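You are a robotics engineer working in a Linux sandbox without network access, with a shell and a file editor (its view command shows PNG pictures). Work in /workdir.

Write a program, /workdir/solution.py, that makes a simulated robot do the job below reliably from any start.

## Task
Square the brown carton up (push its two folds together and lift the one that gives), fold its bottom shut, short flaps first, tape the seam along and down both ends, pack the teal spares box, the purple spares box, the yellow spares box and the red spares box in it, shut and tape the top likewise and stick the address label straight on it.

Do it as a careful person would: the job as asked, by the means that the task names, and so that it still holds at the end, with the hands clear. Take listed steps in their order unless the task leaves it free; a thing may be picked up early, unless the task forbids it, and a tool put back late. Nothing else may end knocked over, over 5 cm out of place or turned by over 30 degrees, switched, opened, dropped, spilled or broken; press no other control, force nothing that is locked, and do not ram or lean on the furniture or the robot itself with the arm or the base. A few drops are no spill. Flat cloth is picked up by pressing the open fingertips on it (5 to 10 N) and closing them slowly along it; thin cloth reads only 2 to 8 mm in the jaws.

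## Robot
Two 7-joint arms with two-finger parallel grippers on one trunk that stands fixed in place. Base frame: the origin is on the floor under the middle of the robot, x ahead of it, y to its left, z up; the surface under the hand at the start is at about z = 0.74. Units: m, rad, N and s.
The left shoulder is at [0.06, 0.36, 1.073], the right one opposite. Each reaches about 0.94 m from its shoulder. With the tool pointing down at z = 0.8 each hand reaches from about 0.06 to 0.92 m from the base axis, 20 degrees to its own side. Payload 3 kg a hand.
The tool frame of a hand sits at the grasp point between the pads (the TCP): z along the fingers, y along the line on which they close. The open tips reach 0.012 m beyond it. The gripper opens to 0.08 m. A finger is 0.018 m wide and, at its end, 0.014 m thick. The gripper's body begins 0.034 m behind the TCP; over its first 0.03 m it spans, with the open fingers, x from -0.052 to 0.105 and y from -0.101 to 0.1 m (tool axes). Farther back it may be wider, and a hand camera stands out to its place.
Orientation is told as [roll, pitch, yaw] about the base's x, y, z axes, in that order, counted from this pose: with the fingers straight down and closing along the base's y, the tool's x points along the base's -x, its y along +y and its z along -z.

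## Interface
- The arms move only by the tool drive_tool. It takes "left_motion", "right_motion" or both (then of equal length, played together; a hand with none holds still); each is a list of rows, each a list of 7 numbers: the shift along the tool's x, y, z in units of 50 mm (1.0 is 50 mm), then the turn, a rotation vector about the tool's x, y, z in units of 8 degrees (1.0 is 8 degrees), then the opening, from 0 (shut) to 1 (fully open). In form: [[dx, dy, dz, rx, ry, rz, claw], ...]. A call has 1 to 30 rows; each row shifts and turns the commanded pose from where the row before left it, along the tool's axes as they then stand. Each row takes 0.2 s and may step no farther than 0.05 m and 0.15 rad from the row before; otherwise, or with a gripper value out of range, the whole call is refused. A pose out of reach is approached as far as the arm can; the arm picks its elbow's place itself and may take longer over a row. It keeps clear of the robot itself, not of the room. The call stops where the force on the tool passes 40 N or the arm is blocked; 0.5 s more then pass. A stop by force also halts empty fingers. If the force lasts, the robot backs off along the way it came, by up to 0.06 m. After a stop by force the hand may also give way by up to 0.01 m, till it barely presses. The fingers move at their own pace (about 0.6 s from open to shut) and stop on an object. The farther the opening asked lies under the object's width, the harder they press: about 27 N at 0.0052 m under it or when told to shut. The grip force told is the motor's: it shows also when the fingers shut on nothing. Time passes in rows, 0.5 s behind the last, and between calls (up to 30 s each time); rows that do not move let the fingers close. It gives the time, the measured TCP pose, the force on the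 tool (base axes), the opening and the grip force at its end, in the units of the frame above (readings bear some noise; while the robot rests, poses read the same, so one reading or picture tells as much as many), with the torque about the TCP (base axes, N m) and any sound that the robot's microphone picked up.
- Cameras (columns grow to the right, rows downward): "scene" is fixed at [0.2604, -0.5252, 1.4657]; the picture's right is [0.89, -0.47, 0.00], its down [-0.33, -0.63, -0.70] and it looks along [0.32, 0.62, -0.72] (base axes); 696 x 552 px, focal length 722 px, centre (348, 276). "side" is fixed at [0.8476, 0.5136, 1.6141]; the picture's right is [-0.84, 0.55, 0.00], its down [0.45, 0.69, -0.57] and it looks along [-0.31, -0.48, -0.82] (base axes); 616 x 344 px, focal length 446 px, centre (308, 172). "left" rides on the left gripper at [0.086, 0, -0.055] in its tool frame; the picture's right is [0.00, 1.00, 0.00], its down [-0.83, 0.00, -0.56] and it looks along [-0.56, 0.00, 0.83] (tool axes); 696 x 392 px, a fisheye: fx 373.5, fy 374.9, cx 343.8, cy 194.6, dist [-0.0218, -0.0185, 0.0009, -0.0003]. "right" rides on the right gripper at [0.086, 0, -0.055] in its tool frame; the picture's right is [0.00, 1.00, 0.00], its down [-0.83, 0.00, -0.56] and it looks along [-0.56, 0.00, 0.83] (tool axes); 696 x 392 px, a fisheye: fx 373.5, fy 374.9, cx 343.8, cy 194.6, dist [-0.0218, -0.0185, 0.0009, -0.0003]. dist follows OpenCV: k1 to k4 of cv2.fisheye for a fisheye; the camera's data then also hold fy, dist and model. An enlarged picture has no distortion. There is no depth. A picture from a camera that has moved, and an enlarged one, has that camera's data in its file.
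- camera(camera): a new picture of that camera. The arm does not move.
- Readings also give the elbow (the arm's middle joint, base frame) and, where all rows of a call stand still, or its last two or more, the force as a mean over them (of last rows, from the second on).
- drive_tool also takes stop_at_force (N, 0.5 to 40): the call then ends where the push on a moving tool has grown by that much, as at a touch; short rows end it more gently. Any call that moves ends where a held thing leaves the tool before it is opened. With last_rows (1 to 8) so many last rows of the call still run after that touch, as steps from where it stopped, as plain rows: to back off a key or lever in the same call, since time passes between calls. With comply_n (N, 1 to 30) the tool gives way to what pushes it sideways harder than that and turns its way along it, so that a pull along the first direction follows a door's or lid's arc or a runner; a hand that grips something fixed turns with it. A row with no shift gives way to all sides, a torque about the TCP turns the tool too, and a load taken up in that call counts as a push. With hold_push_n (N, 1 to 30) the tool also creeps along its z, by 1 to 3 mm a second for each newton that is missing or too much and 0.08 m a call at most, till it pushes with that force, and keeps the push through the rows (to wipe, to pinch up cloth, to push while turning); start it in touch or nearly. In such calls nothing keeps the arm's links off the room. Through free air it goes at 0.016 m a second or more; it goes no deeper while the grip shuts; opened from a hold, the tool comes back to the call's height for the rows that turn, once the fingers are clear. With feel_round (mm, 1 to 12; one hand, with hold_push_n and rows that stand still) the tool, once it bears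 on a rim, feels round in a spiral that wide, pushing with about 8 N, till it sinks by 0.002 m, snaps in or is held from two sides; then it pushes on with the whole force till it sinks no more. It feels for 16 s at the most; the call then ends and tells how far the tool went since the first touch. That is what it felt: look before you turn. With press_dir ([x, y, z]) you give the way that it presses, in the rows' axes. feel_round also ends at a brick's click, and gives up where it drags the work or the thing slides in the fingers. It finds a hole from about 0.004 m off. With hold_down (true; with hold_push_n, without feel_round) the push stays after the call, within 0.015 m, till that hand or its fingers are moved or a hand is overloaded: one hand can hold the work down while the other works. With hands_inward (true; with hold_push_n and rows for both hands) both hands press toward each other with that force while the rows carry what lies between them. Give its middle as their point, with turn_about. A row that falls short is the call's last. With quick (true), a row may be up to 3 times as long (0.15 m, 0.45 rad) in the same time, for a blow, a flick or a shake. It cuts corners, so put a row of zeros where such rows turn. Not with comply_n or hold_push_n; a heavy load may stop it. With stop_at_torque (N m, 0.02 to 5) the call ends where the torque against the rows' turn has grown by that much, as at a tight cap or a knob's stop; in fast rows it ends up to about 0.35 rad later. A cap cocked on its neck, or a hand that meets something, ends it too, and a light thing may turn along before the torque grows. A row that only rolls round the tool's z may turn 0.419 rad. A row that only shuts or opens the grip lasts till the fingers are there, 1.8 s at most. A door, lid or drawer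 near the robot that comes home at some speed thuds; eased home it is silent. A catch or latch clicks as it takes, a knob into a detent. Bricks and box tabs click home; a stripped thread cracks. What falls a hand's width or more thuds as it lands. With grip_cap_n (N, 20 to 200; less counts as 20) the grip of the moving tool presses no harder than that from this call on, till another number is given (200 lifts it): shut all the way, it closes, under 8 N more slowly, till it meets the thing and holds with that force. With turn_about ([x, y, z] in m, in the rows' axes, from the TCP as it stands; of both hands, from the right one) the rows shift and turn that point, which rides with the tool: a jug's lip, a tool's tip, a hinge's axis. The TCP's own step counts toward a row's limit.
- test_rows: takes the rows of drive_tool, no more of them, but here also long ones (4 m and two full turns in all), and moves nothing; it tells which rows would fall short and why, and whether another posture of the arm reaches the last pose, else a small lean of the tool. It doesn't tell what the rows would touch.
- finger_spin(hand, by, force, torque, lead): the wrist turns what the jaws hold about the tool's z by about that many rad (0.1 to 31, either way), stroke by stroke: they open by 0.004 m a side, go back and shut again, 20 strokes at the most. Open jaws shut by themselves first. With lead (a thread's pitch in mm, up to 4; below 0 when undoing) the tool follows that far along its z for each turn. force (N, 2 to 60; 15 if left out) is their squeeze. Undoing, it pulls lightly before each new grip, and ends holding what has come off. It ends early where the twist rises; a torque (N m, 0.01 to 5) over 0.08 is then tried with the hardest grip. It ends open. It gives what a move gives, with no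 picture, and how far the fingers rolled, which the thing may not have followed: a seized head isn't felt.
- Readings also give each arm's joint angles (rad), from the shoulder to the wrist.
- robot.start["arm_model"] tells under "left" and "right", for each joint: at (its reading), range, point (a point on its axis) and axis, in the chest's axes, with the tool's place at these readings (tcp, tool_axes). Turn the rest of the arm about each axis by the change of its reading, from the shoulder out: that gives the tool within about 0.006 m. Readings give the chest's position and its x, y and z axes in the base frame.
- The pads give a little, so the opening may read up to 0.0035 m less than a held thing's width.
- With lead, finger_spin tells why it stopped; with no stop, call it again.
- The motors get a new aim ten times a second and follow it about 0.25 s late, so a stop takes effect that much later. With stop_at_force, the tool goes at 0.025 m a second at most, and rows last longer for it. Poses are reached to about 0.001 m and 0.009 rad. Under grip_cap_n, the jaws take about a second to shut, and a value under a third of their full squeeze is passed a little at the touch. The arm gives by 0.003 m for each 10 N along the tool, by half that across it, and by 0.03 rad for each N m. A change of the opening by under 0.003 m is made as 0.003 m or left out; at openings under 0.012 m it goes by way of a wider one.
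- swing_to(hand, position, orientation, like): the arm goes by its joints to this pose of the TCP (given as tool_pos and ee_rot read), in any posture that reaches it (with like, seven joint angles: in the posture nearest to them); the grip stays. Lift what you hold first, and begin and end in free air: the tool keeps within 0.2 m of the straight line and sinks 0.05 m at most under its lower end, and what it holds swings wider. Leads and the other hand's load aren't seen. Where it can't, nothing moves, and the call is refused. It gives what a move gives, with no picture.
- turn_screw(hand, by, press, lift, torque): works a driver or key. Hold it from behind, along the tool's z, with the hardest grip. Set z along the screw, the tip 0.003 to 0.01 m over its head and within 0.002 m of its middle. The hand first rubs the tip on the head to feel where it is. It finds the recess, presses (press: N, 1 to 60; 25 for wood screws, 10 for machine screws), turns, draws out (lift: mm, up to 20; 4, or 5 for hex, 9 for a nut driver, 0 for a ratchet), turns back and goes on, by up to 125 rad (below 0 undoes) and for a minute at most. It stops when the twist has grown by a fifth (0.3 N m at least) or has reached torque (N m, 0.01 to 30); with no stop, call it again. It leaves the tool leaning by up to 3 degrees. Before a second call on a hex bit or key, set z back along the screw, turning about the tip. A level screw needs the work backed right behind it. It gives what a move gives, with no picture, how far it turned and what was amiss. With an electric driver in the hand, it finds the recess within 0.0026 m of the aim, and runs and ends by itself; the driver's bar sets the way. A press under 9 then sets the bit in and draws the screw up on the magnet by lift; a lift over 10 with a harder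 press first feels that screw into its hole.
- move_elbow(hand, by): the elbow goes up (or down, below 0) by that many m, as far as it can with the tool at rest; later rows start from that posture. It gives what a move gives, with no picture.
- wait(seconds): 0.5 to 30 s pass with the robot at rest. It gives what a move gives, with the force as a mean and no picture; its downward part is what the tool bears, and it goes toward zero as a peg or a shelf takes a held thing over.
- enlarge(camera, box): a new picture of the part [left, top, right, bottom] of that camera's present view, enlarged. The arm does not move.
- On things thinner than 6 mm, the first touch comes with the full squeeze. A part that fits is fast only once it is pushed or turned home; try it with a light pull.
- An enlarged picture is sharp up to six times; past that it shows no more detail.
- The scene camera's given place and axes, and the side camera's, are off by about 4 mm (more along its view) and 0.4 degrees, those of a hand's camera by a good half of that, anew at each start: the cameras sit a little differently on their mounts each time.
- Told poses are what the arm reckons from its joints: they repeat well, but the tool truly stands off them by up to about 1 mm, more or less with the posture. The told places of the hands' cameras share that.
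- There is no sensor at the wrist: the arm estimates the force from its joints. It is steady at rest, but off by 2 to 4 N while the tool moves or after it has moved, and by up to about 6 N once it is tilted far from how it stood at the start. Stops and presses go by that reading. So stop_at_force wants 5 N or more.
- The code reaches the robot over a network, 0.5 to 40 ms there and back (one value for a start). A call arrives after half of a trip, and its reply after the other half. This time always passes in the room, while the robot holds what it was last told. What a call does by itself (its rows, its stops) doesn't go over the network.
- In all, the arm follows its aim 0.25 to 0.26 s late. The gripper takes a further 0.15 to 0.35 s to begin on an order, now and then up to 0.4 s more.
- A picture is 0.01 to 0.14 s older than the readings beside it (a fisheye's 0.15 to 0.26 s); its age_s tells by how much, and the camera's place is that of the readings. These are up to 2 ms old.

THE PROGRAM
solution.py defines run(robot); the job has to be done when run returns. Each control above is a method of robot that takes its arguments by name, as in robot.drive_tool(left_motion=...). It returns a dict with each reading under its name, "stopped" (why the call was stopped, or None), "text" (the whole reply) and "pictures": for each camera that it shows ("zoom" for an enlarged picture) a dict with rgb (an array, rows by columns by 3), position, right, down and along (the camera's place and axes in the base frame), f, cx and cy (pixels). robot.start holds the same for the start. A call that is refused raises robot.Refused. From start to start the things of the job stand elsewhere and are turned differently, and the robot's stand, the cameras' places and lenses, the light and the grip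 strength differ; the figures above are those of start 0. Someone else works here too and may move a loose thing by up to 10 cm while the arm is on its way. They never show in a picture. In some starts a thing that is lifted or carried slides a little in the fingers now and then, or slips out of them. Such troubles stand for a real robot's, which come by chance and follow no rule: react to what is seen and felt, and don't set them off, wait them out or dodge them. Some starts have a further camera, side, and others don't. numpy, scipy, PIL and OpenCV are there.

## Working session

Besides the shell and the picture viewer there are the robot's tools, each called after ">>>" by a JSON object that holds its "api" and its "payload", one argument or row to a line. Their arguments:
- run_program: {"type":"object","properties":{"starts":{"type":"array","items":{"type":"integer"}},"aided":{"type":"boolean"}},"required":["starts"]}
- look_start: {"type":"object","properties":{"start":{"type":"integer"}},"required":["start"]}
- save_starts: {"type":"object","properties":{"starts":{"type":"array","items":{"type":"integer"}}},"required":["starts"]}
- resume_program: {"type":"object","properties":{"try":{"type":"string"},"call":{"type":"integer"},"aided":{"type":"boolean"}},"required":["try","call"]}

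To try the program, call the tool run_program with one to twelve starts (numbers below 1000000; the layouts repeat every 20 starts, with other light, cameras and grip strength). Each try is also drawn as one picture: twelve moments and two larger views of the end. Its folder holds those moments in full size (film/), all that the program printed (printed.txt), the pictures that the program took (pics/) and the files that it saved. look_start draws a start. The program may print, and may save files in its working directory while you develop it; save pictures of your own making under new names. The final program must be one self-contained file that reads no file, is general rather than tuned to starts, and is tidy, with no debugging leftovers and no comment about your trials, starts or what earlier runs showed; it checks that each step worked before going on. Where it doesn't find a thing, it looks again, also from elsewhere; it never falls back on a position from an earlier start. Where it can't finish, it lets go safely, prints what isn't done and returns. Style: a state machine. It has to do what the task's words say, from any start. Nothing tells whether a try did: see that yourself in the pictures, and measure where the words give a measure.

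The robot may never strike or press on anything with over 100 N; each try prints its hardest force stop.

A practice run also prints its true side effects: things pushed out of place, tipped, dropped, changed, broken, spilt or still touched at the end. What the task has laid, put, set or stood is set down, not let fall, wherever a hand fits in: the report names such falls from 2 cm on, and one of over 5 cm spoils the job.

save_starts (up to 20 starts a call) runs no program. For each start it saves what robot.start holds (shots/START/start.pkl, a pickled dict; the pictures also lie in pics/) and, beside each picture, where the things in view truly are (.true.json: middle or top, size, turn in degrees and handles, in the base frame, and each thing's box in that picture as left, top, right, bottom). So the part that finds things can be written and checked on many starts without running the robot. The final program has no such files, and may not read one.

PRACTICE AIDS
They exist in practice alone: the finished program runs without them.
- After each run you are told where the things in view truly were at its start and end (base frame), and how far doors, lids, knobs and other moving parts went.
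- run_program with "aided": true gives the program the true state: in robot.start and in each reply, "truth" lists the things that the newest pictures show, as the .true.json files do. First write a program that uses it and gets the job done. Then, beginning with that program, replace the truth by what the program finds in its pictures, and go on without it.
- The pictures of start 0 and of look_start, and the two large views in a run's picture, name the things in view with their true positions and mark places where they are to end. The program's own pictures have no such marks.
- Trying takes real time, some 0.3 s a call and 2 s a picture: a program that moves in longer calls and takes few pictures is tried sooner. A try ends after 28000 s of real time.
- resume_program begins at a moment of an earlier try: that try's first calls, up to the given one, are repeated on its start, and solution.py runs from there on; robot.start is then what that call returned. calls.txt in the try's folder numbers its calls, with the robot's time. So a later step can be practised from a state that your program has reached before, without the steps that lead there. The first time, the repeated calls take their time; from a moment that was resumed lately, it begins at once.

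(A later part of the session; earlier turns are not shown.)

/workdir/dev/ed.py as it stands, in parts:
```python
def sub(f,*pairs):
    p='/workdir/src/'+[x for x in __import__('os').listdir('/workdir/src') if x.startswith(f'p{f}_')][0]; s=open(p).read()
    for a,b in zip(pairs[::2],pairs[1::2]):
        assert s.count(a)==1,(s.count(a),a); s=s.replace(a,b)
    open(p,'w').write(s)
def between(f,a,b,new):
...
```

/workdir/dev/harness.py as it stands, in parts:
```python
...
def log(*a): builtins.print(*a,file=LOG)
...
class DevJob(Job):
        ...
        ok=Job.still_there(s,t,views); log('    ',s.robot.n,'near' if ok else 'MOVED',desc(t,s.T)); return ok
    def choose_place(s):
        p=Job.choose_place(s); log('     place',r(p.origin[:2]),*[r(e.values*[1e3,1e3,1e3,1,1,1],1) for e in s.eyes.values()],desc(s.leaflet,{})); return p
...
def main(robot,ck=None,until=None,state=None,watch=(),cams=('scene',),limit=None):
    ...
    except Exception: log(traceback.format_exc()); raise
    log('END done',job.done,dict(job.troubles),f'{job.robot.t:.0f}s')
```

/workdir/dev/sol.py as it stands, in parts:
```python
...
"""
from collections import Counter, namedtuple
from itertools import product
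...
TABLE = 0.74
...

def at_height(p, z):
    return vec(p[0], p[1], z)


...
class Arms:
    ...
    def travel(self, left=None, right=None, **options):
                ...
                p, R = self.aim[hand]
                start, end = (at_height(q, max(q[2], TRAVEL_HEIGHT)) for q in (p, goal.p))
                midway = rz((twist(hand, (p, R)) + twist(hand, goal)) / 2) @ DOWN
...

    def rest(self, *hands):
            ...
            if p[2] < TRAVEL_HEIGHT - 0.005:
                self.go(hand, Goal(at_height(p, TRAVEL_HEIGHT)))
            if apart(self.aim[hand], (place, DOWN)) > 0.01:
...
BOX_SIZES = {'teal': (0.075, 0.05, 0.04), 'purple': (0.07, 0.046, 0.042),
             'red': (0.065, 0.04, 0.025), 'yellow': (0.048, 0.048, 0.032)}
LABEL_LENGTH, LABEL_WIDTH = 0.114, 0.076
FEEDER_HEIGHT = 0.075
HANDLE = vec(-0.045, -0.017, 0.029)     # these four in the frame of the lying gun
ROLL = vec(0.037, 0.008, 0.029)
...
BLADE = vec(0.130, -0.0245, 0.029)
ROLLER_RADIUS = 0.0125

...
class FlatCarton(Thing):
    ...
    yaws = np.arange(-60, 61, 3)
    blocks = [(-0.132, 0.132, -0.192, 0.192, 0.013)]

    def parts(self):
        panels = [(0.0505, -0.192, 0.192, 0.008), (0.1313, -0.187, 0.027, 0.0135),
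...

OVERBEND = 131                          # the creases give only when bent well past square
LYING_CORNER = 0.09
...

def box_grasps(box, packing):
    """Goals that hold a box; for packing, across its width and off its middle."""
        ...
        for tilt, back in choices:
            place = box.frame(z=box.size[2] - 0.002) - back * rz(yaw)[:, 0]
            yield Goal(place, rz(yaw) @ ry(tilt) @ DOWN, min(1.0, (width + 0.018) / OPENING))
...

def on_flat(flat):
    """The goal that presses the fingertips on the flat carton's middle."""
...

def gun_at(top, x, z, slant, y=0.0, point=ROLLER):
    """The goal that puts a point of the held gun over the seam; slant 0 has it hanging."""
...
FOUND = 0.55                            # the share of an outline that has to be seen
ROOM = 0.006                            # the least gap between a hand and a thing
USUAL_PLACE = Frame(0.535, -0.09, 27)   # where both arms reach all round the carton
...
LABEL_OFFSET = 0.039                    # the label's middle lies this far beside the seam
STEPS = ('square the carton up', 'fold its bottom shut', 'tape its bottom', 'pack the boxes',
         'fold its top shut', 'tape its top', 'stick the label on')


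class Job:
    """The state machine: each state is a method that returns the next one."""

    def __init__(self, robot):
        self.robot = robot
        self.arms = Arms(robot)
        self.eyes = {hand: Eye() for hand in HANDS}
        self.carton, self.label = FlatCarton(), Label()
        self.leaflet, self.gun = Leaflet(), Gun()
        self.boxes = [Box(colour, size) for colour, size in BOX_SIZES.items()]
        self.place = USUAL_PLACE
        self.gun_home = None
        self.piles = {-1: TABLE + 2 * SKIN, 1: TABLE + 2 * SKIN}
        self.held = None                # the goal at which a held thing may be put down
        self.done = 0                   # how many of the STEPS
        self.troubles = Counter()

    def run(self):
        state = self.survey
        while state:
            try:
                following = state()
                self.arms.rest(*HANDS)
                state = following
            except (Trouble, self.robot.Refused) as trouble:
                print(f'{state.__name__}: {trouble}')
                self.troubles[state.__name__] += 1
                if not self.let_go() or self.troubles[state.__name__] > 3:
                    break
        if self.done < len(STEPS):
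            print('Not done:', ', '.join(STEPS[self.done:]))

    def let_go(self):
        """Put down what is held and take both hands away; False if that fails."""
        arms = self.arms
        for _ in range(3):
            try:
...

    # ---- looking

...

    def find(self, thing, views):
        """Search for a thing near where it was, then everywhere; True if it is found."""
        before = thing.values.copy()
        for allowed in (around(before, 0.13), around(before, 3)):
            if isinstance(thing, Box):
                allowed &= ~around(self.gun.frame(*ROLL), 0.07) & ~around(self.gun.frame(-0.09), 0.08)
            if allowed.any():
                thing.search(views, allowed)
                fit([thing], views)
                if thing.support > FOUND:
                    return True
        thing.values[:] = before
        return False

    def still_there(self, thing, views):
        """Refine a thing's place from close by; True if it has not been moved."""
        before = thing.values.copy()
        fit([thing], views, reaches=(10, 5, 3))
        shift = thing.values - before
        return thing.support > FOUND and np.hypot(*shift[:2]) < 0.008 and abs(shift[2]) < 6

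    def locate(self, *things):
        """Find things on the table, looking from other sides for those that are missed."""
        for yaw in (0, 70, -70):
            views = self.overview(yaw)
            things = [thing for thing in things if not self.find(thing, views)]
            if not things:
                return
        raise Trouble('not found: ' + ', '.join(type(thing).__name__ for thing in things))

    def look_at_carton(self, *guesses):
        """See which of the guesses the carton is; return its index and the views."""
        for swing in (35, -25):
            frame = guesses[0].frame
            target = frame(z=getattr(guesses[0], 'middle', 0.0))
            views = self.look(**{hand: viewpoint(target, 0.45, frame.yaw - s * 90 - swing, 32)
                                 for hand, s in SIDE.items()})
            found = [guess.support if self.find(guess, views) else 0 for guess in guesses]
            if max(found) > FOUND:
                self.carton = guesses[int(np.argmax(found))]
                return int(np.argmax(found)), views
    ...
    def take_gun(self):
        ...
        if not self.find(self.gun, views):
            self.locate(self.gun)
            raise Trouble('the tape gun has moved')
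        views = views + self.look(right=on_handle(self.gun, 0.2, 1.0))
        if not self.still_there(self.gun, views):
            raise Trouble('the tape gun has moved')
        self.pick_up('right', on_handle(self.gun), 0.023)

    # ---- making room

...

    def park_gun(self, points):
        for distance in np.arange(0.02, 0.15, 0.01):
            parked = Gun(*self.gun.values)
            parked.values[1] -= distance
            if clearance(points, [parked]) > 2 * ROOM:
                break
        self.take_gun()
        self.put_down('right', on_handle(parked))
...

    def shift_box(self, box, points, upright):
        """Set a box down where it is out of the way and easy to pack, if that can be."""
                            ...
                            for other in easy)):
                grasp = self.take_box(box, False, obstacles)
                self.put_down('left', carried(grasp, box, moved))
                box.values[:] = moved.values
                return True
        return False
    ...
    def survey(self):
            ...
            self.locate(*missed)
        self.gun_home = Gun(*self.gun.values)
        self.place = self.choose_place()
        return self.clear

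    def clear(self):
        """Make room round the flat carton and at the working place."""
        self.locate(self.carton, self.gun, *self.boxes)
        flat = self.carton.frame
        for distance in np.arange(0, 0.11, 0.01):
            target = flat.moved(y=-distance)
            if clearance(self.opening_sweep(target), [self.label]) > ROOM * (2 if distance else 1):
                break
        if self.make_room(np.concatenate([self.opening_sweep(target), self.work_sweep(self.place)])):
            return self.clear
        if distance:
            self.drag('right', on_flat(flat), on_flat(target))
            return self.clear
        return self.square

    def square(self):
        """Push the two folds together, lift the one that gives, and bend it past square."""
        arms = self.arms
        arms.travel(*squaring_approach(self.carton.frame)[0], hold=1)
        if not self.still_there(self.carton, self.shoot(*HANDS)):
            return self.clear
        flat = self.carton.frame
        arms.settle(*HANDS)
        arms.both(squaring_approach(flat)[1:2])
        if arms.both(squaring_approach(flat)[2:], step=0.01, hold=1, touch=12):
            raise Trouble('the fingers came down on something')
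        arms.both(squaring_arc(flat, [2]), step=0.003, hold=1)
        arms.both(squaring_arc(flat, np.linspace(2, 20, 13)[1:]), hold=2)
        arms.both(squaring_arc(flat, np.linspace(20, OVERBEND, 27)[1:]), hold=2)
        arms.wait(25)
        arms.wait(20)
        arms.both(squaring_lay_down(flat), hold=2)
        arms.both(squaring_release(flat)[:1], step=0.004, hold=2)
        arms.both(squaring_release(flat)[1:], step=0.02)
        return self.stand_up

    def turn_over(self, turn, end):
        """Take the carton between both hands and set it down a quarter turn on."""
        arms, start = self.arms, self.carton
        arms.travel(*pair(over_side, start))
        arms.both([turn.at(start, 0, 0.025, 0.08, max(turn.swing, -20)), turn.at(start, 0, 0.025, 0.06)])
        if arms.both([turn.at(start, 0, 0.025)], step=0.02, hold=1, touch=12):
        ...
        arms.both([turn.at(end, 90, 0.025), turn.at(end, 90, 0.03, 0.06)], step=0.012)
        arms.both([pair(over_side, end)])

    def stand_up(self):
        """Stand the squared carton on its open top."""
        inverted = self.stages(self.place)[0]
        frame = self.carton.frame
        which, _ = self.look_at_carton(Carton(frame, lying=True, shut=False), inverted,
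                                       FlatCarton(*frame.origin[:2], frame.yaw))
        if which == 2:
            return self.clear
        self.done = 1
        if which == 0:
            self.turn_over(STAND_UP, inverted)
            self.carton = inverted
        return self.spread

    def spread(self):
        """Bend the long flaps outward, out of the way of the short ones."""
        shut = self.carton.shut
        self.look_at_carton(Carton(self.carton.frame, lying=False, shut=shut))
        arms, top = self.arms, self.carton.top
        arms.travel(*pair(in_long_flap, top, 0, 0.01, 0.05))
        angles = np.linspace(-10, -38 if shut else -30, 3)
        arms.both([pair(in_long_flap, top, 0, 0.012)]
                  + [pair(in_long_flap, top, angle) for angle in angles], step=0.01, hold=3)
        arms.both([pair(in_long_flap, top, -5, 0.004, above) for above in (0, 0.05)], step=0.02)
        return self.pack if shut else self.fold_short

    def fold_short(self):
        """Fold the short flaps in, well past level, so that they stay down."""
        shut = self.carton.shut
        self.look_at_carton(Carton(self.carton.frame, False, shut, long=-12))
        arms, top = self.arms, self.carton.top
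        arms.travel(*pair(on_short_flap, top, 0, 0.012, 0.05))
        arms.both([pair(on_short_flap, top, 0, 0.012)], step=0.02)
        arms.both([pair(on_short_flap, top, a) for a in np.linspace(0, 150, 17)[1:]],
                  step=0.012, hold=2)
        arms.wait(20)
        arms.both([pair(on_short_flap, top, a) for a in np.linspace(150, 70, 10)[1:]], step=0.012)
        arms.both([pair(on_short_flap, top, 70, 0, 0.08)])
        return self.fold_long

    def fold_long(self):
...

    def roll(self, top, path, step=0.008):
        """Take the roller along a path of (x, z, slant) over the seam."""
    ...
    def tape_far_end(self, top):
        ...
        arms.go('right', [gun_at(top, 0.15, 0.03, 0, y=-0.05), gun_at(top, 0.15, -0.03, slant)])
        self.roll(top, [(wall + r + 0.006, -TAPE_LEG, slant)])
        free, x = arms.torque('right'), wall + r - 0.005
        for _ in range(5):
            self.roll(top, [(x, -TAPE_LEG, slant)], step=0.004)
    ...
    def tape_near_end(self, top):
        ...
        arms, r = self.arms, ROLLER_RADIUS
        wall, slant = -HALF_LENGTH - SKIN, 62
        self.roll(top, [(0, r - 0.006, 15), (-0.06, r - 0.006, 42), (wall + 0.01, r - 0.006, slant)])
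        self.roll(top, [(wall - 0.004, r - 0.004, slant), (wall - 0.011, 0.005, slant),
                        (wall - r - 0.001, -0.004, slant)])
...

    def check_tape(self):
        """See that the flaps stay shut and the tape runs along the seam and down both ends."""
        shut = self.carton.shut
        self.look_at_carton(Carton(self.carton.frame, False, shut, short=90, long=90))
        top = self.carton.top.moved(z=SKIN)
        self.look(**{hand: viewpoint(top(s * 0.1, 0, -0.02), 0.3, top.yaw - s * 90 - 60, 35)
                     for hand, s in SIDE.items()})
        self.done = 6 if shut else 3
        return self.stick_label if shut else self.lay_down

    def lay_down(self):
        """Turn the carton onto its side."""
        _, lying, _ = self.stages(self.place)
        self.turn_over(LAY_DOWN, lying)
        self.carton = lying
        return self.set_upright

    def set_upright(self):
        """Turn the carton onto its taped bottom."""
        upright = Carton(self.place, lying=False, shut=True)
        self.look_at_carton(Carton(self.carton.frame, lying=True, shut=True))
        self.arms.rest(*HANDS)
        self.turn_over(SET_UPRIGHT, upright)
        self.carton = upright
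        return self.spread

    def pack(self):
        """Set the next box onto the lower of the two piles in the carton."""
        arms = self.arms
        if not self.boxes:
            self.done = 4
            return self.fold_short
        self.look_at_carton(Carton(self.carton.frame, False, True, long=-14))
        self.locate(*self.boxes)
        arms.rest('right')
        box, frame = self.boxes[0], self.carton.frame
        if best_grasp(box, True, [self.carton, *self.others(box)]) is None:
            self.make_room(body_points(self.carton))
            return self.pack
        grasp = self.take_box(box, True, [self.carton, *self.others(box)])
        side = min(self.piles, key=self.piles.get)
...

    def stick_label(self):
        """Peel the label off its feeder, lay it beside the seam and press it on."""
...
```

View /workdir/v/m.png

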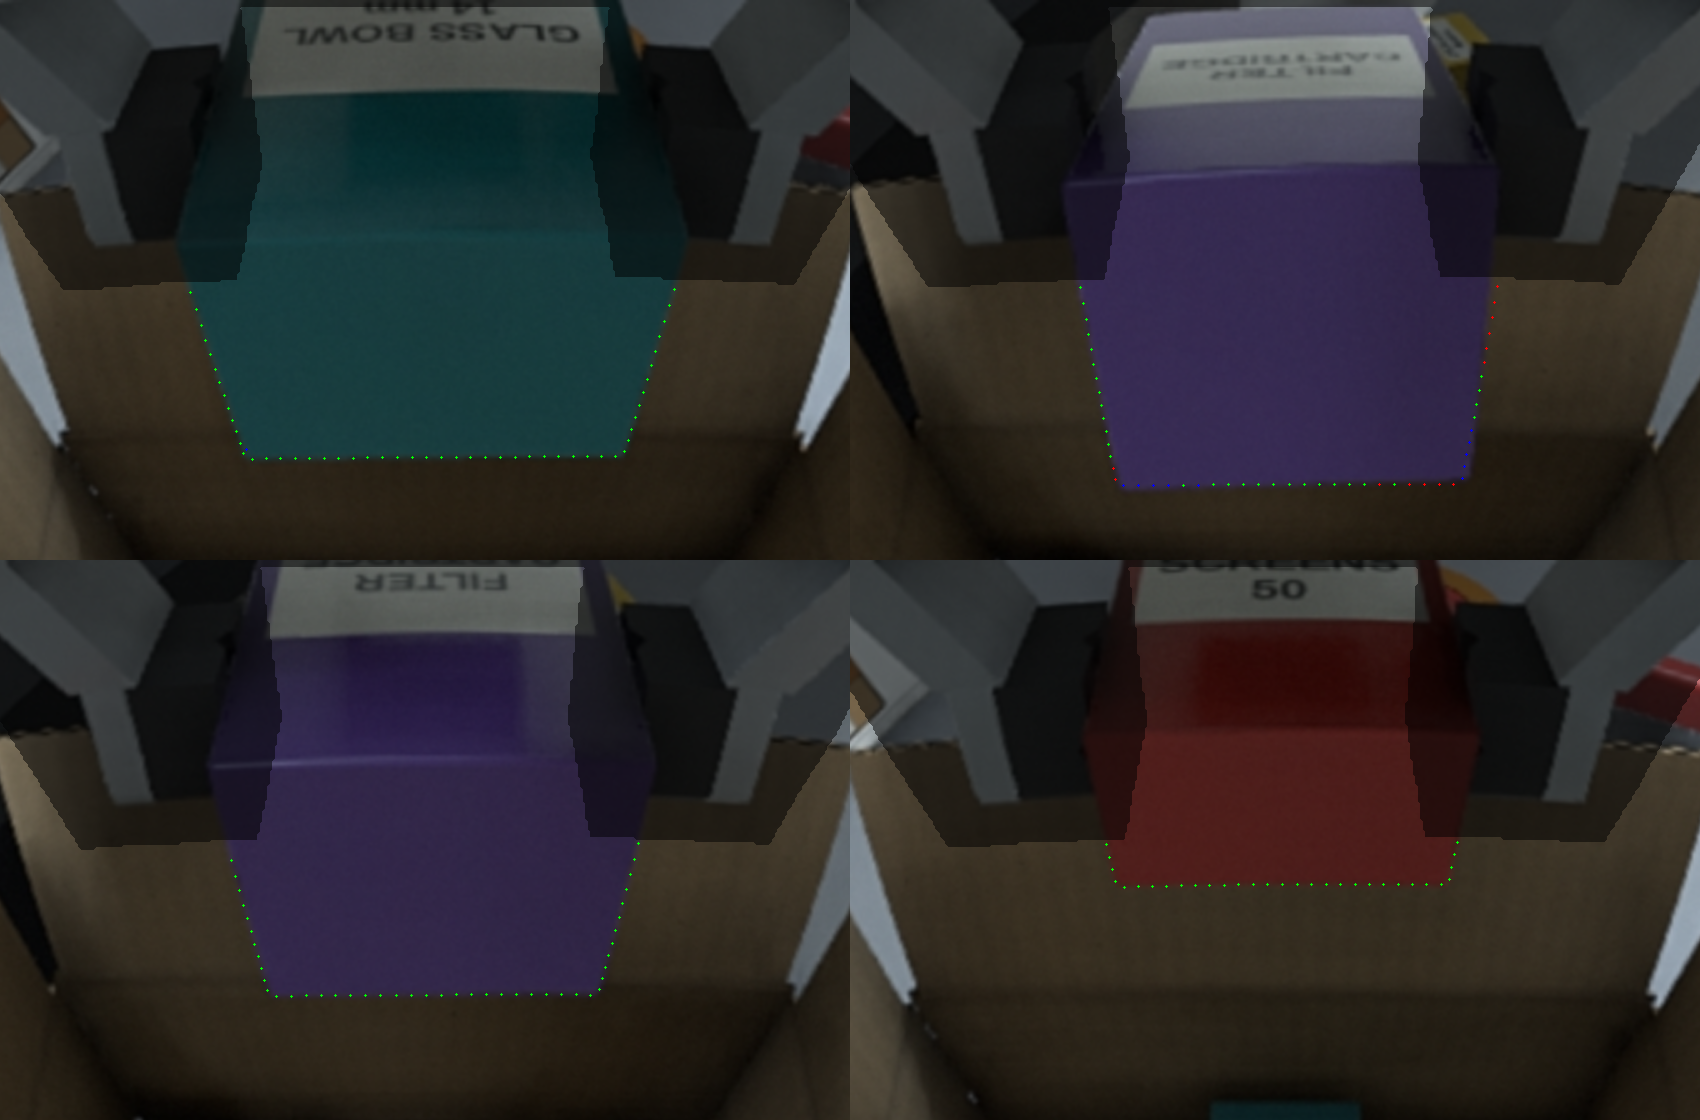

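```bash
cd /workdir && python3 - <<'E'
import sys; sys.path.insert(0,'dev')
from ed import *
sub(3,"'red': (0.065, 0.04, 0.025), 'yellow': (0.048, 0.048, 0.032)}","'yellow': (0.048, 0.048, 0.032), 'red': (0.065, 0.04, 0.025)}",
"HANDLE = vec(-0.045, -0.017, 0.029)     # these four in the frame of the lying gun","HANDLE = vec(-0.04, -0.017, 0.029)      # these five in the frame of the lying gun",
"ROLLER_RADIUS = 0.0125","NOSE = vec(0.1535, -0.05, 0.0)\nROLLER_RADIUS = 0.0125")
sub(4,"OVERBEND = 131 ","OVERBEND = 133 ",
"box.frame(z=box.size[2] - 0.002)","box.frame(z=box.size[2] - grip_depth(box, packing))",
"def box_grasps(box, packing):",'''def grip_depth(box, packing):
    """The tall boxes go in first and are taken at the top, as the hand cannot go deeper."""
    return 0.002 if packing and box.size[2] > 0.035 else 0.007


def box_grasps(box, packing):''',
"def gun_at(top,",'''def tipped(gun, pitch, above):
    """The goal that holds the gun tipped up, with its nose that far above the table."""
    R = gun.frame.R @ ry(pitch)
    height = TABLE + above + (R @ (HANDLE - NOSE))[2]
    return Goal(at_height(gun.frame(*HANDLE), height), R @ DOWN, 0.0)


def lifting(thing, grasp):
    """The way off the table. The gun leaves it hanging, or it would turn in the fingers."""
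    if isinstance(thing, Gun):
        return [tipped(thing, pitch, 0.002) for pitch in range(0, 51, 10)] + [tipped(thing, 65, 0.05)]
    return [backed(grasp, distance)._replace(grip=0.0) for distance in (0.0, 0.025, 0.06)]


def gun_at(top,''',
"def on_flat(flat):",'''def flat_places(flat):
    """Places for the flat carton at which both wrists can square it, the nearest first."""
    yaw = np.clip(flat.yaw, -4, 12)
    shifts = sorted(product((0, -0.03, 0.03), np.arange(0, -0.15, -0.01)), key=np.linalg.norm)
    return [Frame(*(flat.origin[:2] + shift), yaw) for shift in shifts]


def on_flat(flat):''')
sub(1,"def at_height(p, z):",'''def overhead(hand, p):
    """The place at travelling height over p, or as near to that as the arm reaches."""
    shoulder = vec(0.06, SIDE[hand] * 0.36, max(p[2], TRAVEL_HEIGHT))
    outward = vec(p[0], p[1], shoulder[2]) - shoulder
    return shoulder + outward * min(1.0, 0.67 / np.linalg.norm(outward))


def at_height(p, z):''',
"start, end = (at_height(q, max(q[2], TRAVEL_HEIGHT)) for q in (p, goal.p))","start, end = overhead(hand, p), overhead(hand, goal.p)",
"Goal(at_height(p, TRAVEL_HEIGHT)))","Goal(overhead(hand, p)))")
between(5,"STEPS = (","    # ---- looking",'''STEPS = ('square the carton up', 'fold its bottom shut', 'tape its bottom', 'pack the boxes',
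         'fold its top shut', 'tape its top', 'stick the label on')
MOST_VISITS = {'clear': 18, 'pack': 7, 'tape': 3}   # without progress; 5 for the other states


class Job:
    """The state machine: each state is a method that returns the next one."""

    def __init__(self, robot):
        self.robot = robot
        self.arms = Arms(robot)
        self.eyes = {hand: Eye() for hand in HANDS}
        self.carton, self.label = FlatCarton(), Label()
        self.leaflet, self.gun = Leaflet(), Gun()
        self.boxes = [Box(colour, size) for colour, size in BOX_SIZES.items()]
        self.place = USUAL_PLACE
        self.parked = 0.0               # how far the gun was set aside, to the right
        self.piles = {-1: TABLE + 2 * SKIN, 1: TABLE + 2 * SKIN}
        self.held = None
        self.done = 0                   # how many of the STEPS
        self.visits = Counter()

    def run(self):
        state = self.survey
        while state:
            name = state.__name__
            visit = name, self.done // 3, len(self.boxes)
            self.visits[visit] += 1
            if self.visits[visit] > MOST_VISITS.get(name, 5):
                break
            try:
                state = state()
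                self.arms.rest(*HANDS)
            except (Trouble, self.robot.Refused) as trouble:
                print(f'{name}: {trouble}')
                if not self.let_go():
                    break
        if self.done < len(STEPS):
            print('Not done:', ', '.join(STEPS[self.done:]))

    def let_go(self):
        """Put down what is held and take both hands away; False if that fails."""
        arms = self.arms
        for _ in range(3):
            try:
                arms.settle(*HANDS)
                if arms.way_back:
                    arms.move(**arms.way_back, step=0.01)
                empty = [hand for hand in HANDS if not (self.held and self.held.hand == hand)]
                arms.move(**{hand: backed(Goal(*arms.aim[hand]), 0.025) for hand in empty}, step=0.01)
                arms.rest(*empty)
                if self.held:
                    self.put_down(self.held.thing)
                    arms.rest(*HANDS)
                return True
            except (Trouble, self.robot.Refused) as trouble:
                print(f'letting go: {trouble}')
        return False

''')
between(5,"    def find(self, thing, views):","    # ---- making room",'''    def find(self, thing, views):
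        """Fit a thing where it was, else search near there, then everywhere; True if found."""
        before = thing.values.copy()
        for radius in (0, 0.13, 3):
            allowed = around(before, radius)
            if isinstance(thing, Box):
                allowed &= ~around(self.gun.frame(*ROLL), 0.07) & ~around(self.gun.frame(-0.09), 0.08)
            if allowed.any():
                thing.search(views, allowed)
            fit([thing], views)
            if thing.support > (FOUND if radius else SURE):
                return True
        thing.values[:] = thing.prior[:] = before
        return False

    def still_there(self, thing, views):
        """Refine a thing's place from close by; True if it has not been moved."""
        before = thing.values.copy()
        fit([thing], views, reaches=(10, 5, 3))
        shift = thing.values - before
        return thing.support > FOUND and np.hypot(*shift[:2]) < 0.008 and abs(shift[2]) < 6

    def locate(self, *things):
        """Find things on the table, looking from other sides for those that are missed."""
        for yaw in (0, 70, -70):
            views = self.overview(yaw)
            things = [thing for thing in things if not self.find(thing, views)]
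            if not things:
                return
        raise Trouble('not found: ' + ', '.join(type(thing).__name__ for thing in things))

    def look_at_carton(self, *guesses):
        """See which of the guesses the carton is, where it is, and how its flaps stand."""
        views, frame = [], self.carton.frame
        for swing in (35, -25):
            views += self.look(**{
                hand: viewpoint(frame(z=guesses[0].middle), 0.45, frame.yaw - s * 90 - swing, 32)
                for hand, s in SIDE.items()})
            found = [guess for guess in guesses if self.find(guess, views)]
            if found:
                self.carton = carton = max(found, key=lambda guess: guess.support)
                if isinstance(carton, Carton) and not carton.lying:
                    for k, angles in ((6, LONG_ANGLES), (7, LONG_ANGLES), (4, (0, 88)), (5, (0, 88))):
                        try_values(carton, views, k, angles, margin=200)
                    fit([carton], views)
                return carton
        raise Trouble('the carton is not as it should be')

    def look_at_flaps(self, *angles):
        """Look at the standing carton, whose flaps should have one of these (short, long) angles."""
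        frame, shut = self.carton.frame, self.carton.shut
        return self.look_at_carton(*(Carton(frame, False, shut, *pair) for pair in angles))

    def come_to_carton(self, left, right):
        """Travel to goals near the carton, and see that it is still there."""
        self.arms.travel(left, right, hold=1)
        if not self.still_there(copy.deepcopy(self.carton), self.shoot(*HANDS)):
            raise Trouble('the carton has moved')

    # ---- picking and placing

    def pick_up(self, hand, thing, grasp, width):
        """From above the grasp, take hold of a thing of that width and lift it."""
        arms = self.arms
        arms.settle(hand)
        arms.go(hand, backed(grasp, 0.07))
        if arms.go(hand, grasp, step=0.01, hold=1, touch=12):
            raise Trouble('the fingers met something on the way down')
        arms.go(hand, grasp._replace(grip=0.0), hold=4)
        if not width - 0.005 < arms.width(hand) < width + 0.003:
            arms.go(hand, [grasp, grasp], hold=3)
            raise Trouble(f'the {hand} hand did not get hold of the thing')
        self.held = Held(thing, hand, grasp, width)
        self.check_hold()
        arms.go(hand, lifting(thing, grasp), step=0.015, turn=5.0)

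    def check_hold(self, *views):
        """See that the held thing is still there, and how it has slid in the fingers."""
        held = self.held
        if self.arms.width(held.hand) < 0.005:
            self.held = None
            raise Trouble(f'the {held.hand} hand has lost what it held')
        held.pose = self.arms.pose(held.hand)
        fit([held], [*views, *self.shoot(held.hand)], reaches=(24, 12, 6, 3))

    def put_down(self, place):
        """Set the held thing down so that it lies like place, a thing of its kind."""
        arms, held = self.arms, self.held
        grasp = carried(held.grasp, held.thing, place)
        way = lifting(place, grasp)[::-1]
        arms.travel(**{held.hand: way[0]._replace(p=way[0].p + 0.03 * UP)}, hold=1)
        self.check_hold()
        arms.go(held.hand, [held.corrected(goal) for goal in way[:-1]], step=0.015, turn=5.0)
        arms.go(held.hand, held.corrected(grasp), step=0.005, hold=2, touch=12)
        arms.go(held.hand, Goal(grip=grasp.grip), hold=3)
        self.held = None
        held.thing.values[:] = held.thing.prior[:] = place.values
        arms.go(held.hand, backed(Goal(*arms.aim[held.hand]), 0.08), step=0.02)

    def take_box(self, box, packing, obstacles):
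        """Take a box with the left hand, after a last look at it."""
        for last in (False, True):
            grasp = best_grasp(box, packing, obstacles)
            if grasp is None:
                raise Trouble(f'no room for the hand at the {box.colour} box')
            if last:
                break
            if not self.still_there(box, self.look(left=backed(grasp, 0.13)._replace(grip=1.0))):
                raise Trouble(f'the {box.colour} box has moved')
        if np.trace(grasp.R.T @ self.arms.aim['left'][1]) < 2.9:
            self.arms.travel(left=backed(grasp, 0.13))
        across = abs(box.frame.R.T @ grasp.R[:, 1])
        self.pick_up('left', box, grasp, box.size[across.argmax()])

    def take_gun(self):
        view = viewpoint(self.gun.frame(-0.02), 0.3, self.gun.frame.yaw + 90, 8)
        views = self.look(right=view)
        if not self.find(self.gun, views):
            self.locate(self.gun)
            raise Trouble('the tape gun has moved')
        views = views + self.look(right=on_handle(self.gun, 0.2, 1.0))
        if not self.still_there(self.gun, views):
            raise Trouble('the tape gun has moved')
        self.pick_up('right', self.gun, on_handle(self.gun), 0.023)

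    def shift_gun(self, distance):
        """Set the gun down that much further to the right."""
        self.take_gun()
        self.put_down(Gun(*(self.gun.values - vec(0, distance, 0))))
        self.parked += distance

''')
between(5,"    def park_gun(","    def shift_box(",'''    def park_gun(self, points):
        for distance in np.arange(0.02, 0.15, 0.01):
            if clearance(points, [Gun(*(self.gun.values - vec(0, distance, 0)))]) > 2 * ROOM:
                break
        self.shift_gun(distance)

''')
sub(5,'''                grasp = self.take_box(box, False, obstacles)
                self.put_down('left', carried(grasp, box, moved))
                box.values[:] = moved.values
''','''                self.take_box(box, False, obstacles)
                self.put_down(moved)
''',"        self.gun_home = Gun(*self.gun.values)\n","",
"ROOM = 0.006 ","SURE = 0.75                             # the share that spares a search\nLONG_ANGLES = (-14, 5, 25, 50, 88)      # at which a long flap is looked for\nROOM = 0.006 ")
between(5,"    def clear(self):","    def turn_over(",'''    def clear(self):
        """Make room round the flat carton and at the working place, and draw it straight."""
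        self.locate(self.carton, self.gun, *self.boxes)
        flat = target = self.carton.frame
        if not -8 < flat.yaw < 16 or clearance(self.opening_sweep(flat), self.fixed()) < ROOM:
            target = next((place for place in flat_places(flat)
                           if clearance(self.opening_sweep(place), self.fixed()) > 2 * ROOM), flat)
        midway = FlatCarton(*(flat.origin + target.origin)[:2] / 2, (flat.yaw + target.yaw) / 2)
        if self.make_room(np.concatenate([body_points(midway), self.opening_sweep(target),
                                          self.work_sweep(self.place)])):
            return self.clear
        if target is not flat:
            self.drag('right', on_flat(flat), on_flat(target))
            return self.clear
        return self.square

    def square(self):
        """Push the two folds together, lift the one that gives, and bend it past square."""
        arms = self.arms
        arms.travel(*squaring_approach(self.carton.frame)[0], hold=1)
        for lower in (False, True):
            if not self.still_there(self.carton, self.shoot(*HANDS)):
                return self.clear
            if not lower:
                flat = self.carton.frame
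                arms.settle(*HANDS)
                arms.both(squaring_approach(flat)[1:2], hold=1)
        if arms.both(squaring_approach(flat)[2:], step=0.01, hold=1, touch=12):
            return self.clear
        arms.both(squaring_arc(flat, [2]), step=0.003, hold=1)
        arms.both(squaring_arc(flat, np.linspace(2, 20, 13)[1:]), hold=2)
        arms.both(squaring_arc(flat, np.linspace(20, OVERBEND, 27)[1:]), hold=2)
        arms.wait(25)
        arms.wait(25)
        arms.both(squaring_lay_down(flat), hold=2)
        arms.both(squaring_release(flat)[:1], step=0.004, hold=2)
        arms.both(squaring_release(flat)[1:], step=0.02)
        return self.stand_up

''')
sub(5,"        arms.travel(*pair(over_side, start))\n","        arms.rest(*HANDS)\n        arms.travel(*pair(over_side, start))\n",
"        arms.both([pair(over_side, end)])\n","        self.carton = end\n        arms.both([pair(over_side, end)])\n")
between(5,"    def stand_up(self):","    def roll(self",'''    def stand_up(self):
        """Stand the squared carton on its open top."""
        frame = self.carton.frame
        carton = self.look_at_carton(Carton(frame, lying=True, shut=False),
                                     Carton(frame, lying=False, shut=False),
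                                     FlatCarton(*frame.origin[:2], frame.yaw))
        if isinstance(carton, FlatCarton):
            return self.clear
        self.done = 1
        if not carton.lying:
            return self.spread
        self.turn_over(STAND_UP, self.stages(self.place)[0])
        return self.stand_up

    def spread(self):
        """Bend the long flaps outward, out of the way of the short ones."""
        carton = self.look_at_flaps((0, 0), (88, 20))
        arms, top = self.arms, carton.top
        first = np.clip(carton.flaps[2:].max(), 0, 35)
        self.come_to_carton(*pair(in_long_flap, top, first, 0.01, 0.05))
        angles = np.linspace(-10, -38 if carton.shut else -30, 3)
        arms.both([pair(in_long_flap, top, first, 0.012)]
                  + [pair(in_long_flap, top, angle) for angle in angles], step=0.01, hold=3)
        arms.both([pair(in_long_flap, top, -5, 0.004, above) for above in (0, 0.05)], step=0.02)
        return self.pack if carton.shut else self.fold_short

    def fold_short(self):
        """Fold the short flaps in, well past level, so that they stay down."""
        carton = self.look_at_flaps((0, -12), (88, -12))
        if carton.flaps[2:].max() > -3:
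            return self.spread
        arms, top = self.arms, carton.top
        self.come_to_carton(*pair(on_short_flap, top, 0, 0.012, 0.05))
        arms.both([pair(on_short_flap, top, 0, 0.012)], step=0.02)
        arms.both([pair(on_short_flap, top, a) for a in np.linspace(0, 156, 18)[1:]],
                  step=0.012, hold=2)
        arms.wait(25)
        arms.both([pair(on_short_flap, top, a) for a in np.linspace(156, 70, 10)[1:]], step=0.012)
        arms.both([pair(on_short_flap, top, 70, 0, 0.08)])
        return self.fold_long

    def fold_long(self):
        """Fold the long flaps down over the short ones."""
        carton = self.look_at_flaps((88, -12), (88, 50))
        if carton.flaps[2:].min() > 35:
            return self.tape
        if carton.flaps[:2].min() < 60 or carton.flaps[2:].max() > -3:
            return self.fold_short
        arms, top = self.arms, carton.top
        self.come_to_carton(*pair(on_long_flap, top, -20, 0.014, 0.05))
        arms.both([pair(on_long_flap, top, -20, 0.012)]
                  + [pair(on_long_flap, top, a) for a in np.linspace(-20, 91, 16)],
                  step=0.012, hold=2)
        arms.wait(20)
        arms.both([pair(on_long_flap, top, 91, 0, 0.08)], step=0.01)
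        return self.tape

    def tape(self):
        """Tape the seam from the far end to the near one while the left hand holds it shut."""
        carton = self.look_at_flaps((88, 50), (88, 85))
        if carton.flaps[2:].min() < 35:
            return self.fold_long
        self.done = 5 if carton.shut else 2
        arms, top = self.arms, carton.top.moved(z=SKIN)
        arms.rest(*HANDS)
        self.take_gun()
        waiting = gun_at(top, 0.06, 0.04, 10, y=-0.18)
        arms.move(viewpoint(top(0.04, -0.18, 0.1), 0.4, top.yaw - 90, 55),
                  [arms.shifted('right', 0.1 * UP), waiting], hold=1)
        views = self.shoot('left')
        self.check_hold(*views)
        arms.travel(left=Goal(top(-0.03, 0, 0.09), top.R @ ry(-10) @ DOWN, 0.7), hold=1)
        if not self.still_there(copy.deepcopy(carton), self.shoot('left')):
            raise Trouble('the carton has moved')
        arms.go('left', Goal(top(-0.03, 0, 0.05)))
        arms.go('left', Goal(top(-0.03, 0, 0.007)), step=0.006, hold=2)
        self.tape_far_end(top)
        leaning_hand = top.R @ leaning(1, 27, -90)
        beside = top(0, 0.06) - leaning_hand @ FINGER_EDGE
        arms.go('left', [Goal(top(-0.05, 0, 0.05)), Goal(top(-0.04, 0.12, 0.08)),
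                         Goal(beside + 0.03 * UP, leaning_hand, 1.0)])
        arms.go('left', Goal(beside - 0.008 * UP), step=0.008, hold=2)
        self.tape_near_end(top)
        arms.move(arms.shifted('left', 0.1 * UP), arms.shifted('right', 0.1 * UP))
        arms.go('right', tipped(self.gun, 65, top.origin[2] - TABLE + 0.04))
        self.put_down(self.gun)
        return self.check_tape

''')
sub(5,'''        self.roll(top, [(wall + r + 0.006, -TAPE_LEG, slant)])
''','''        self.roll(top, [(wall + r + 0.006, -TAPE_LEG, slant)])
        self.check_hold()
''',"        wall, slant = -HALF_LENGTH - SKIN, 62\n","        wall, slant = -HALF_LENGTH - SKIN, 62\n        self.check_hold()\n",
"        self.roll(top, [(wall - 0.004, r - 0.004, slant),","        self.check_hold()\n        self.roll(top, [(wall - 0.004, r - 0.004, slant),")
between(5,"    def check_tape(self):","    def stick_label(",'''    def check_tape(self):
        """See that the flaps stay shut and the tape runs along the seam and down both ends."""
        carton = self.look_at_flaps((88, 85), (88, 50))
        if carton.flaps[2:].min() < 72:
            return self.tape
        top = carton.top.moved(z=SKIN)
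        self.look(**{hand: viewpoint(top(s * 0.1, 0, -0.02), 0.3, top.yaw - s * 90 - 60, 35)
                     for hand, s in SIDE.items()})
        self.done = 6 if carton.shut else 3
        return self.stick_label if carton.shut else self.lay_down

    def lay_down(self):
        """Turn the carton onto its side."""
        frame = self.carton.frame
        if self.look_at_carton(Carton(frame, False, False, 88, 85), Carton(frame, True, True)).lying:
            return self.set_upright
        self.turn_over(LAY_DOWN, self.stages(self.place)[1])
        return self.lay_down

    def set_upright(self):
        """Turn the carton onto its taped bottom."""
        frame = self.carton.frame
        if not self.look_at_carton(Carton(frame, True, True), Carton(frame, False, True)).lying:
            return self.spread
        self.turn_over(SET_UPRIGHT, Carton(self.place, lying=False, shut=True))
        return self.set_upright

    def pack(self):
        """Set the next box onto the lower of the two piles in the carton."""
        arms = self.arms
        if not self.boxes:
            self.done = 4
            return self.fold_short
        carton = self.look_at_flaps((0, -14))
        if carton.flaps[2:].max() > -6:
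            return self.spread
        self.locate(*self.boxes)
        arms.rest('right')
        box, frame = self.boxes[0], carton.frame
        if best_grasp(box, True, [carton, *self.others(box)]) is None:
            self.make_room(body_points(carton))
            return self.pack
        self.take_box(box, True, [carton, *self.others(box)])
        side = min(self.piles, key=self.piles.get)
        R = frame.R @ rz(side * 90) @ ry(PACKING_TILT) @ DOWN
        depth = max(self.piles[side] + box.size[2] - grip_depth(box, True) + 0.001, TABLE + 0.057)
        inside = Goal(at_height(frame(0, side * 0.021), depth), R, 0.0)
        arms.travel(left=inside._replace(p=at_height(inside.p, 1.0)), hold=1)
        self.check_hold()
        if abs(self.held.values[3]) > 9:
            raise Trouble(f'the {box.colour} box has slid in the fingers')
        arms.settle('left')
        arms.go('left', Goal(at_height(inside.p, 0.9)), step=0.02)
        arms.go('left', inside, step=0.008, hold=2, touch=12)
        if arms.pose('left')[0][2] > depth + 0.012:
            arms.go('left', Goal(at_height(inside.p, 1.0)), step=0.02)
            raise Trouble(f'the {box.colour} box does not go in')
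        arms.go('left', Goal(grip=(box.size[1] + 0.012) / OPENING), hold=3)
        self.held = None
        arms.go('left', Goal(at_height(inside.p, 1.0)), step=0.02, hold=1)
        self.shoot('left')
        self.piles[side] += box.size[2]
        self.boxes.remove(box)
        return self.pack

''')
sub(5,'''        self.locate(self.gun)
        if np.linalg.norm(self.gun.frame() - self.gun_home.frame()) > 0.015:
            self.take_gun()
            self.put_down('right', on_handle(self.gun_home))
''','''        if self.parked:
            self.arms.rest('left')
            self.shift_gun(-self.parked)
''')
sub(1,"from collections import","import copy\nfrom collections import")
sub(3,"    blocks = [(-0.132, 0.132, -0.192, 0.192, 0.013)]\n","    blocks = [(-0.132, 0.132, -0.192, 0.192, 0.013)]\n    middle = 0.0\n")
s=open('dev/harness.py').read()
s=s.replace("dict(job.troubles)","{k:v for k,v in job.visits.items() if v>2}")
s=s.replace("    def choose_place(s):",'''    def check_hold(s,*views):
        Job.check_hold(s,*views); h=s.held; e=''
        t=s.T.get('red tape gun' if isinstance(h.thing,Gun) else h.thing.colour+' spares box')
        if t:
            c=h.thing.frame(z=h.thing.size[2]/2) if isinstance(h.thing,Box) else h.thing.frame(0,0,.029)
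            e=f"true{r(((vec(*t['centre'])-h.pose[0])@h.pose[1]-(c-h.grasp.p)@h.grasp.R)*1e3,0)} tilt{t.get('tilt')}"
        log('    ',s.robot.n,'SLID' if abs(h.values[3])>4 or h.support<.6 else 'held',name(h.thing),r(h.values*[1e3,1e3,1e3,1],1),f's{h.support:.2f}',e)
    def choose_place(s):''')
open('dev/harness.py','w').write(s)
E
sed -i 's/CHECK/SLID/' dev/B; dev/S "until='lay_down'"
```

```text
(no output)
```

>>> {"api": "run_program", "payload": {
  "starts": [9,0],
  "aided": true
}}

```text
start 9: the program ran to its end; ended at 175 s after 131 calls; force stops 0; side effects: none; picture: runs/081_start9/film.png
truly, at the start (base frame, m): brown carton middle [0.483, -0.061, 0.742], turned -90.0 degrees; teal spares box middle [0.356, 0.342, 0.76], turned -24.0 degrees; brown carton inside top [0.439, -0.061, 0.823], turned -90.0 degrees; purple spares box middle [0.37, 0.115, 0.761], turned -103.0 degrees; yellow spares box middle [0.443, 0.244, 0.756], turned 66.0 degrees; red spares box middle [0.545, 0.331, 0.752], turned 161.0 degrees; address label middle [0.556, 0.165, 0.815], turned -78.0 degrees; brown carton back wall middle [0.482, -0.221, 0.751], turned to 178.0 degrees (shut 90.0, open 0.0); brown carton back top flap middle [0.574, -0.222, 0.751], turned to 0.0 degrees (shut 90.0, open 0.0); brown carton right wall middle [0.482, -0.251, 0.745], turned to 2.0 degrees (shut 90.0, open 0.0); brown carton back bottom flap middle [0.391, -0.221, 0.751], turned to 0.0 degrees (shut 90.0, open 0.0); brown carton left wall middle [0.484, -0.031, 0.748], turned to 2.0 degrees (shut 90.0, open 0.0); label feeder middle [0.582, 0.171, 0.777], turned -78.0 degrees; brown carton right top flap middle [0.57, -0.252, 0.745], turned to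 -0.0 degrees (shut 90.0, open 0.0); brown carton front top flap middle [0.575, -0.062, 0.742], turned to 0.0 degrees (shut 90.0, open 0.0); brown carton right bottom flap middle [0.395, -0.251, 0.745], turned to -0.0 degrees (shut 90.0, open 0.0)
truly, at the end (base frame, m): brown carton middle [0.455, -0.071, 0.742], turned -90.0 degrees; teal spares box middle [0.356, 0.342, 0.76], turned -24.0 degrees; brown carton inside top [0.411, -0.071, 0.823], turned -90.0 degrees; purple spares box middle [0.37, 0.115, 0.761], turned -103.0 degrees; yellow spares box middle [0.443, 0.244, 0.756], turned 66.0 degrees; red spares box middle [0.545, 0.331, 0.752], turned 161.0 degrees; address label middle [0.556, 0.165, 0.815], turned -78.0 degrees; label feeder middle [0.582, 0.171, 0.777], turned -78.0 degrees; brown carton back top flap middle [0.546, -0.231, 0.751], turned to 0.0 degrees (shut 90.0, open 0.0); brown carton right top flap middle [0.542, -0.261, 0.745], turned to -0.0 degrees (shut 90.0, open 0.0); red tape gun middle [0.546, -0.454, 0.769], turned 13.0 degrees; brown carton back wall middle [0.455, -0.231, 0.751], turned to 178.0 degrees (shut 90.0, open 0.0); brown carton right wall middle [0.455, -0.261, 0.745], turned to 2.0 degrees (shut 90.0, open 0.0); brown carton right bottom flap middle [0.368, -0.26, 0.745], turned to -0.0 degrees (shut 90.0, open 0.0); brown carton back bottom flap middle [0.364, -0.23, 0.751], turned to 0.0 degrees (shut 90.0, open 0.0); carton leaflet middle [0.824, -0.178, 0.873], turned -91.0 degrees
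truly, parts that move: brown carton back wall turns from 90 (shut) to 0 (open) degrees: 178 at the start, 178 to 178 on the way, 178 at the end; brown carton back top flap turns from 90 (shut) to 0 (open) degrees: 0 at the start, 0 to 0 on the way, 0 at the end; brown carton right wall turns from 90 (shut) to 0 (open) degrees: 2 at the start, 2 to 2 on the way, 2 at the end; brown carton back bottom flap turns from 90 (shut) to 0 (open) degrees: 0 at the start, 0 to 0 on the way, 0 at the end; brown carton left wall turns from 90 (shut) to 0 (open) degrees: 2 at the start, 2 to 2 on the way, 2 at the end; brown carton right top flap turns from 90 (shut) to 0 (open) degrees: -0 at the start, -0 to -0 on the way, -0 at the end; brown carton front top flap turns from 90 (shut) to 0 (open) degrees: 0 at the start, 0 to 0 on the way, 0 at the end; brown carton right bottom flap turns from 90 (shut) to 0 (open) degrees: -0 at the start, -0 to -0 on the way, -0 at the end
Not done: square the carton up, fold its bottom shut, tape its bottom, pack the boxes, fold its top shut, tape its top, stick the label on

start 0: the program ran to its end; ended at 257 s after 173 calls; force stops 0; side effects: none; picture: runs/081_start0/film.png
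truly, at the start (base frame, m): brown carton middle [0.511, 0.056, 0.742], turned -79.0 degrees; teal spares box middle [0.474, 0.426, 0.76], turned 50.0 degrees; brown carton inside top [0.467, 0.048, 0.823], turned -79.0 degrees; purple spares box middle [0.495, 0.276, 0.761], turned -171.0 degrees; yellow spares box middle [0.4, 0.311, 0.756], turned 1.0 degrees; red spares box middle [0.685, 0.182, 0.752], turned 68.0 degrees; address label middle [0.673, 0.317, 0.815], turned -72.0 degrees; brown carton back wall middle [0.541, -0.101, 0.751], turned to 178.0 degrees (shut 90.0, open 0.0); brown carton back top flap middle [0.631, -0.084, 0.751], turned to 0.0 degrees (shut 90.0, open 0.0); brown carton left wall middle [0.506, 0.085, 0.748], turned to 2.0 degrees (shut 90.0, open 0.0); brown carton front top flap middle [0.601, 0.073, 0.742], turned to 0.0 degrees (shut 90.0, open 0.0); brown carton left top flap middle [0.591, 0.102, 0.748], turned to 0.0 degrees (shut 90.0, open 0.0); brown carton right wall middle [0.546, -0.131, 0.745], turned to 2.0 degrees (shut 90.0, open 0.0); brown carton right top flap middle [0.632, -0.115, 0.745], turned to -0.0 degrees (shut 90.0, open 0.0); brown carton back bottom flap middle [0.451, -0.118, 0.751], turned to 0.0 degrees (shut 90.0, open 0.0); brown carton front bottom flap middle [0.421, 0.039, 0.742], turned to 0.0 degrees (shut 90.0, open 0.0)
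truly, at the end (base frame, m): brown carton middle [0.511, 0.056, 0.742], turned -79.0 degrees; teal spares box middle [0.48, 0.411, 0.76], turned 90.0 degrees; brown carton inside top [0.467, 0.048, 0.823], turned -79.0 degrees; purple spares box middle [0.495, 0.276, 0.761], turned -171.0 degrees; yellow spares box middle [0.4, 0.311, 0.756], turned 1.0 degrees; red spares box middle [0.703, 0.153, 0.752], turned 68.0 degrees; address label middle [0.673, 0.317, 0.815], turned -72.0 degrees; red tape gun middle [0.544, -0.42, 0.769], turned 23.0 degrees; label feeder middle [0.698, 0.325, 0.777], turned -72.0 degrees; brown carton right wall middle [0.546, -0.131, 0.745], turned to 2.0 degrees (shut 90.0, open 0.0); brown carton right bottom flap middle [0.46, -0.147, 0.745], turned to -0.0 degrees (shut 90.0, open 0.0); brown carton back wall middle [0.541, -0.101, 0.751], turned to 178.0 degrees (shut 90.0, open 0.0); brown carton back bottom flap middle [0.451, -0.118, 0.751], turned to 0.0 degrees (shut 90.0, open 0.0); brown carton left top flap middle [0.591, 0.102, 0.748], turned to 0.0 degrees (shut 90.0, open 0.0); brown carton right top flap middle [0.632, -0.115, 0.745], turned to -0.0 degrees (shut 90.0, open 0.0); brown carton left wall middle [0.506, 0.085, 0.748], turned to 2.0 degrees (shut 90.0, open 0.0)
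truly, parts that move: brown carton back wall turns from 90 (shut) to 0 (open) degrees: 178 at the start, 178 to 178 on the way, 178 at the end; brown carton back top flap turns from 90 (shut) to 0 (open) degrees: 0 at the start, 0 to 0 on the way, 0 at the end; brown carton left wall turns from 90 (shut) to 0 (open) degrees: 2 at the start, 2 to 2 on the way, 2 at the end; brown carton front top flap turns from 90 (shut) to 0 (open) degrees: 0 at the start, 0 to 0 on the way, 0 at the end; brown carton left top flap turns from 90 (shut) to 0 (open) degrees: 0 at the start, 0 to 0 on the way, 0 at the end; brown carton right wall turns from 90 (shut) to 0 (open) degrees: 2 at the start, 2 to 2 on the way, 2 at the end; brown carton right top flap turns from 90 (shut) to 0 (open) degrees: -0 at the start, -0 to -0 on the way, -0 at the end; brown carton back bottom flap turns from 90 (shut) to 0 (open) degrees: 0 at the start, 0 to 0 on the way, 0 at the end
Not done: square the carton up, fold its bottom shut, tape its bottom, pack the boxes, fold its top shut, tape its top, stick the label on
```

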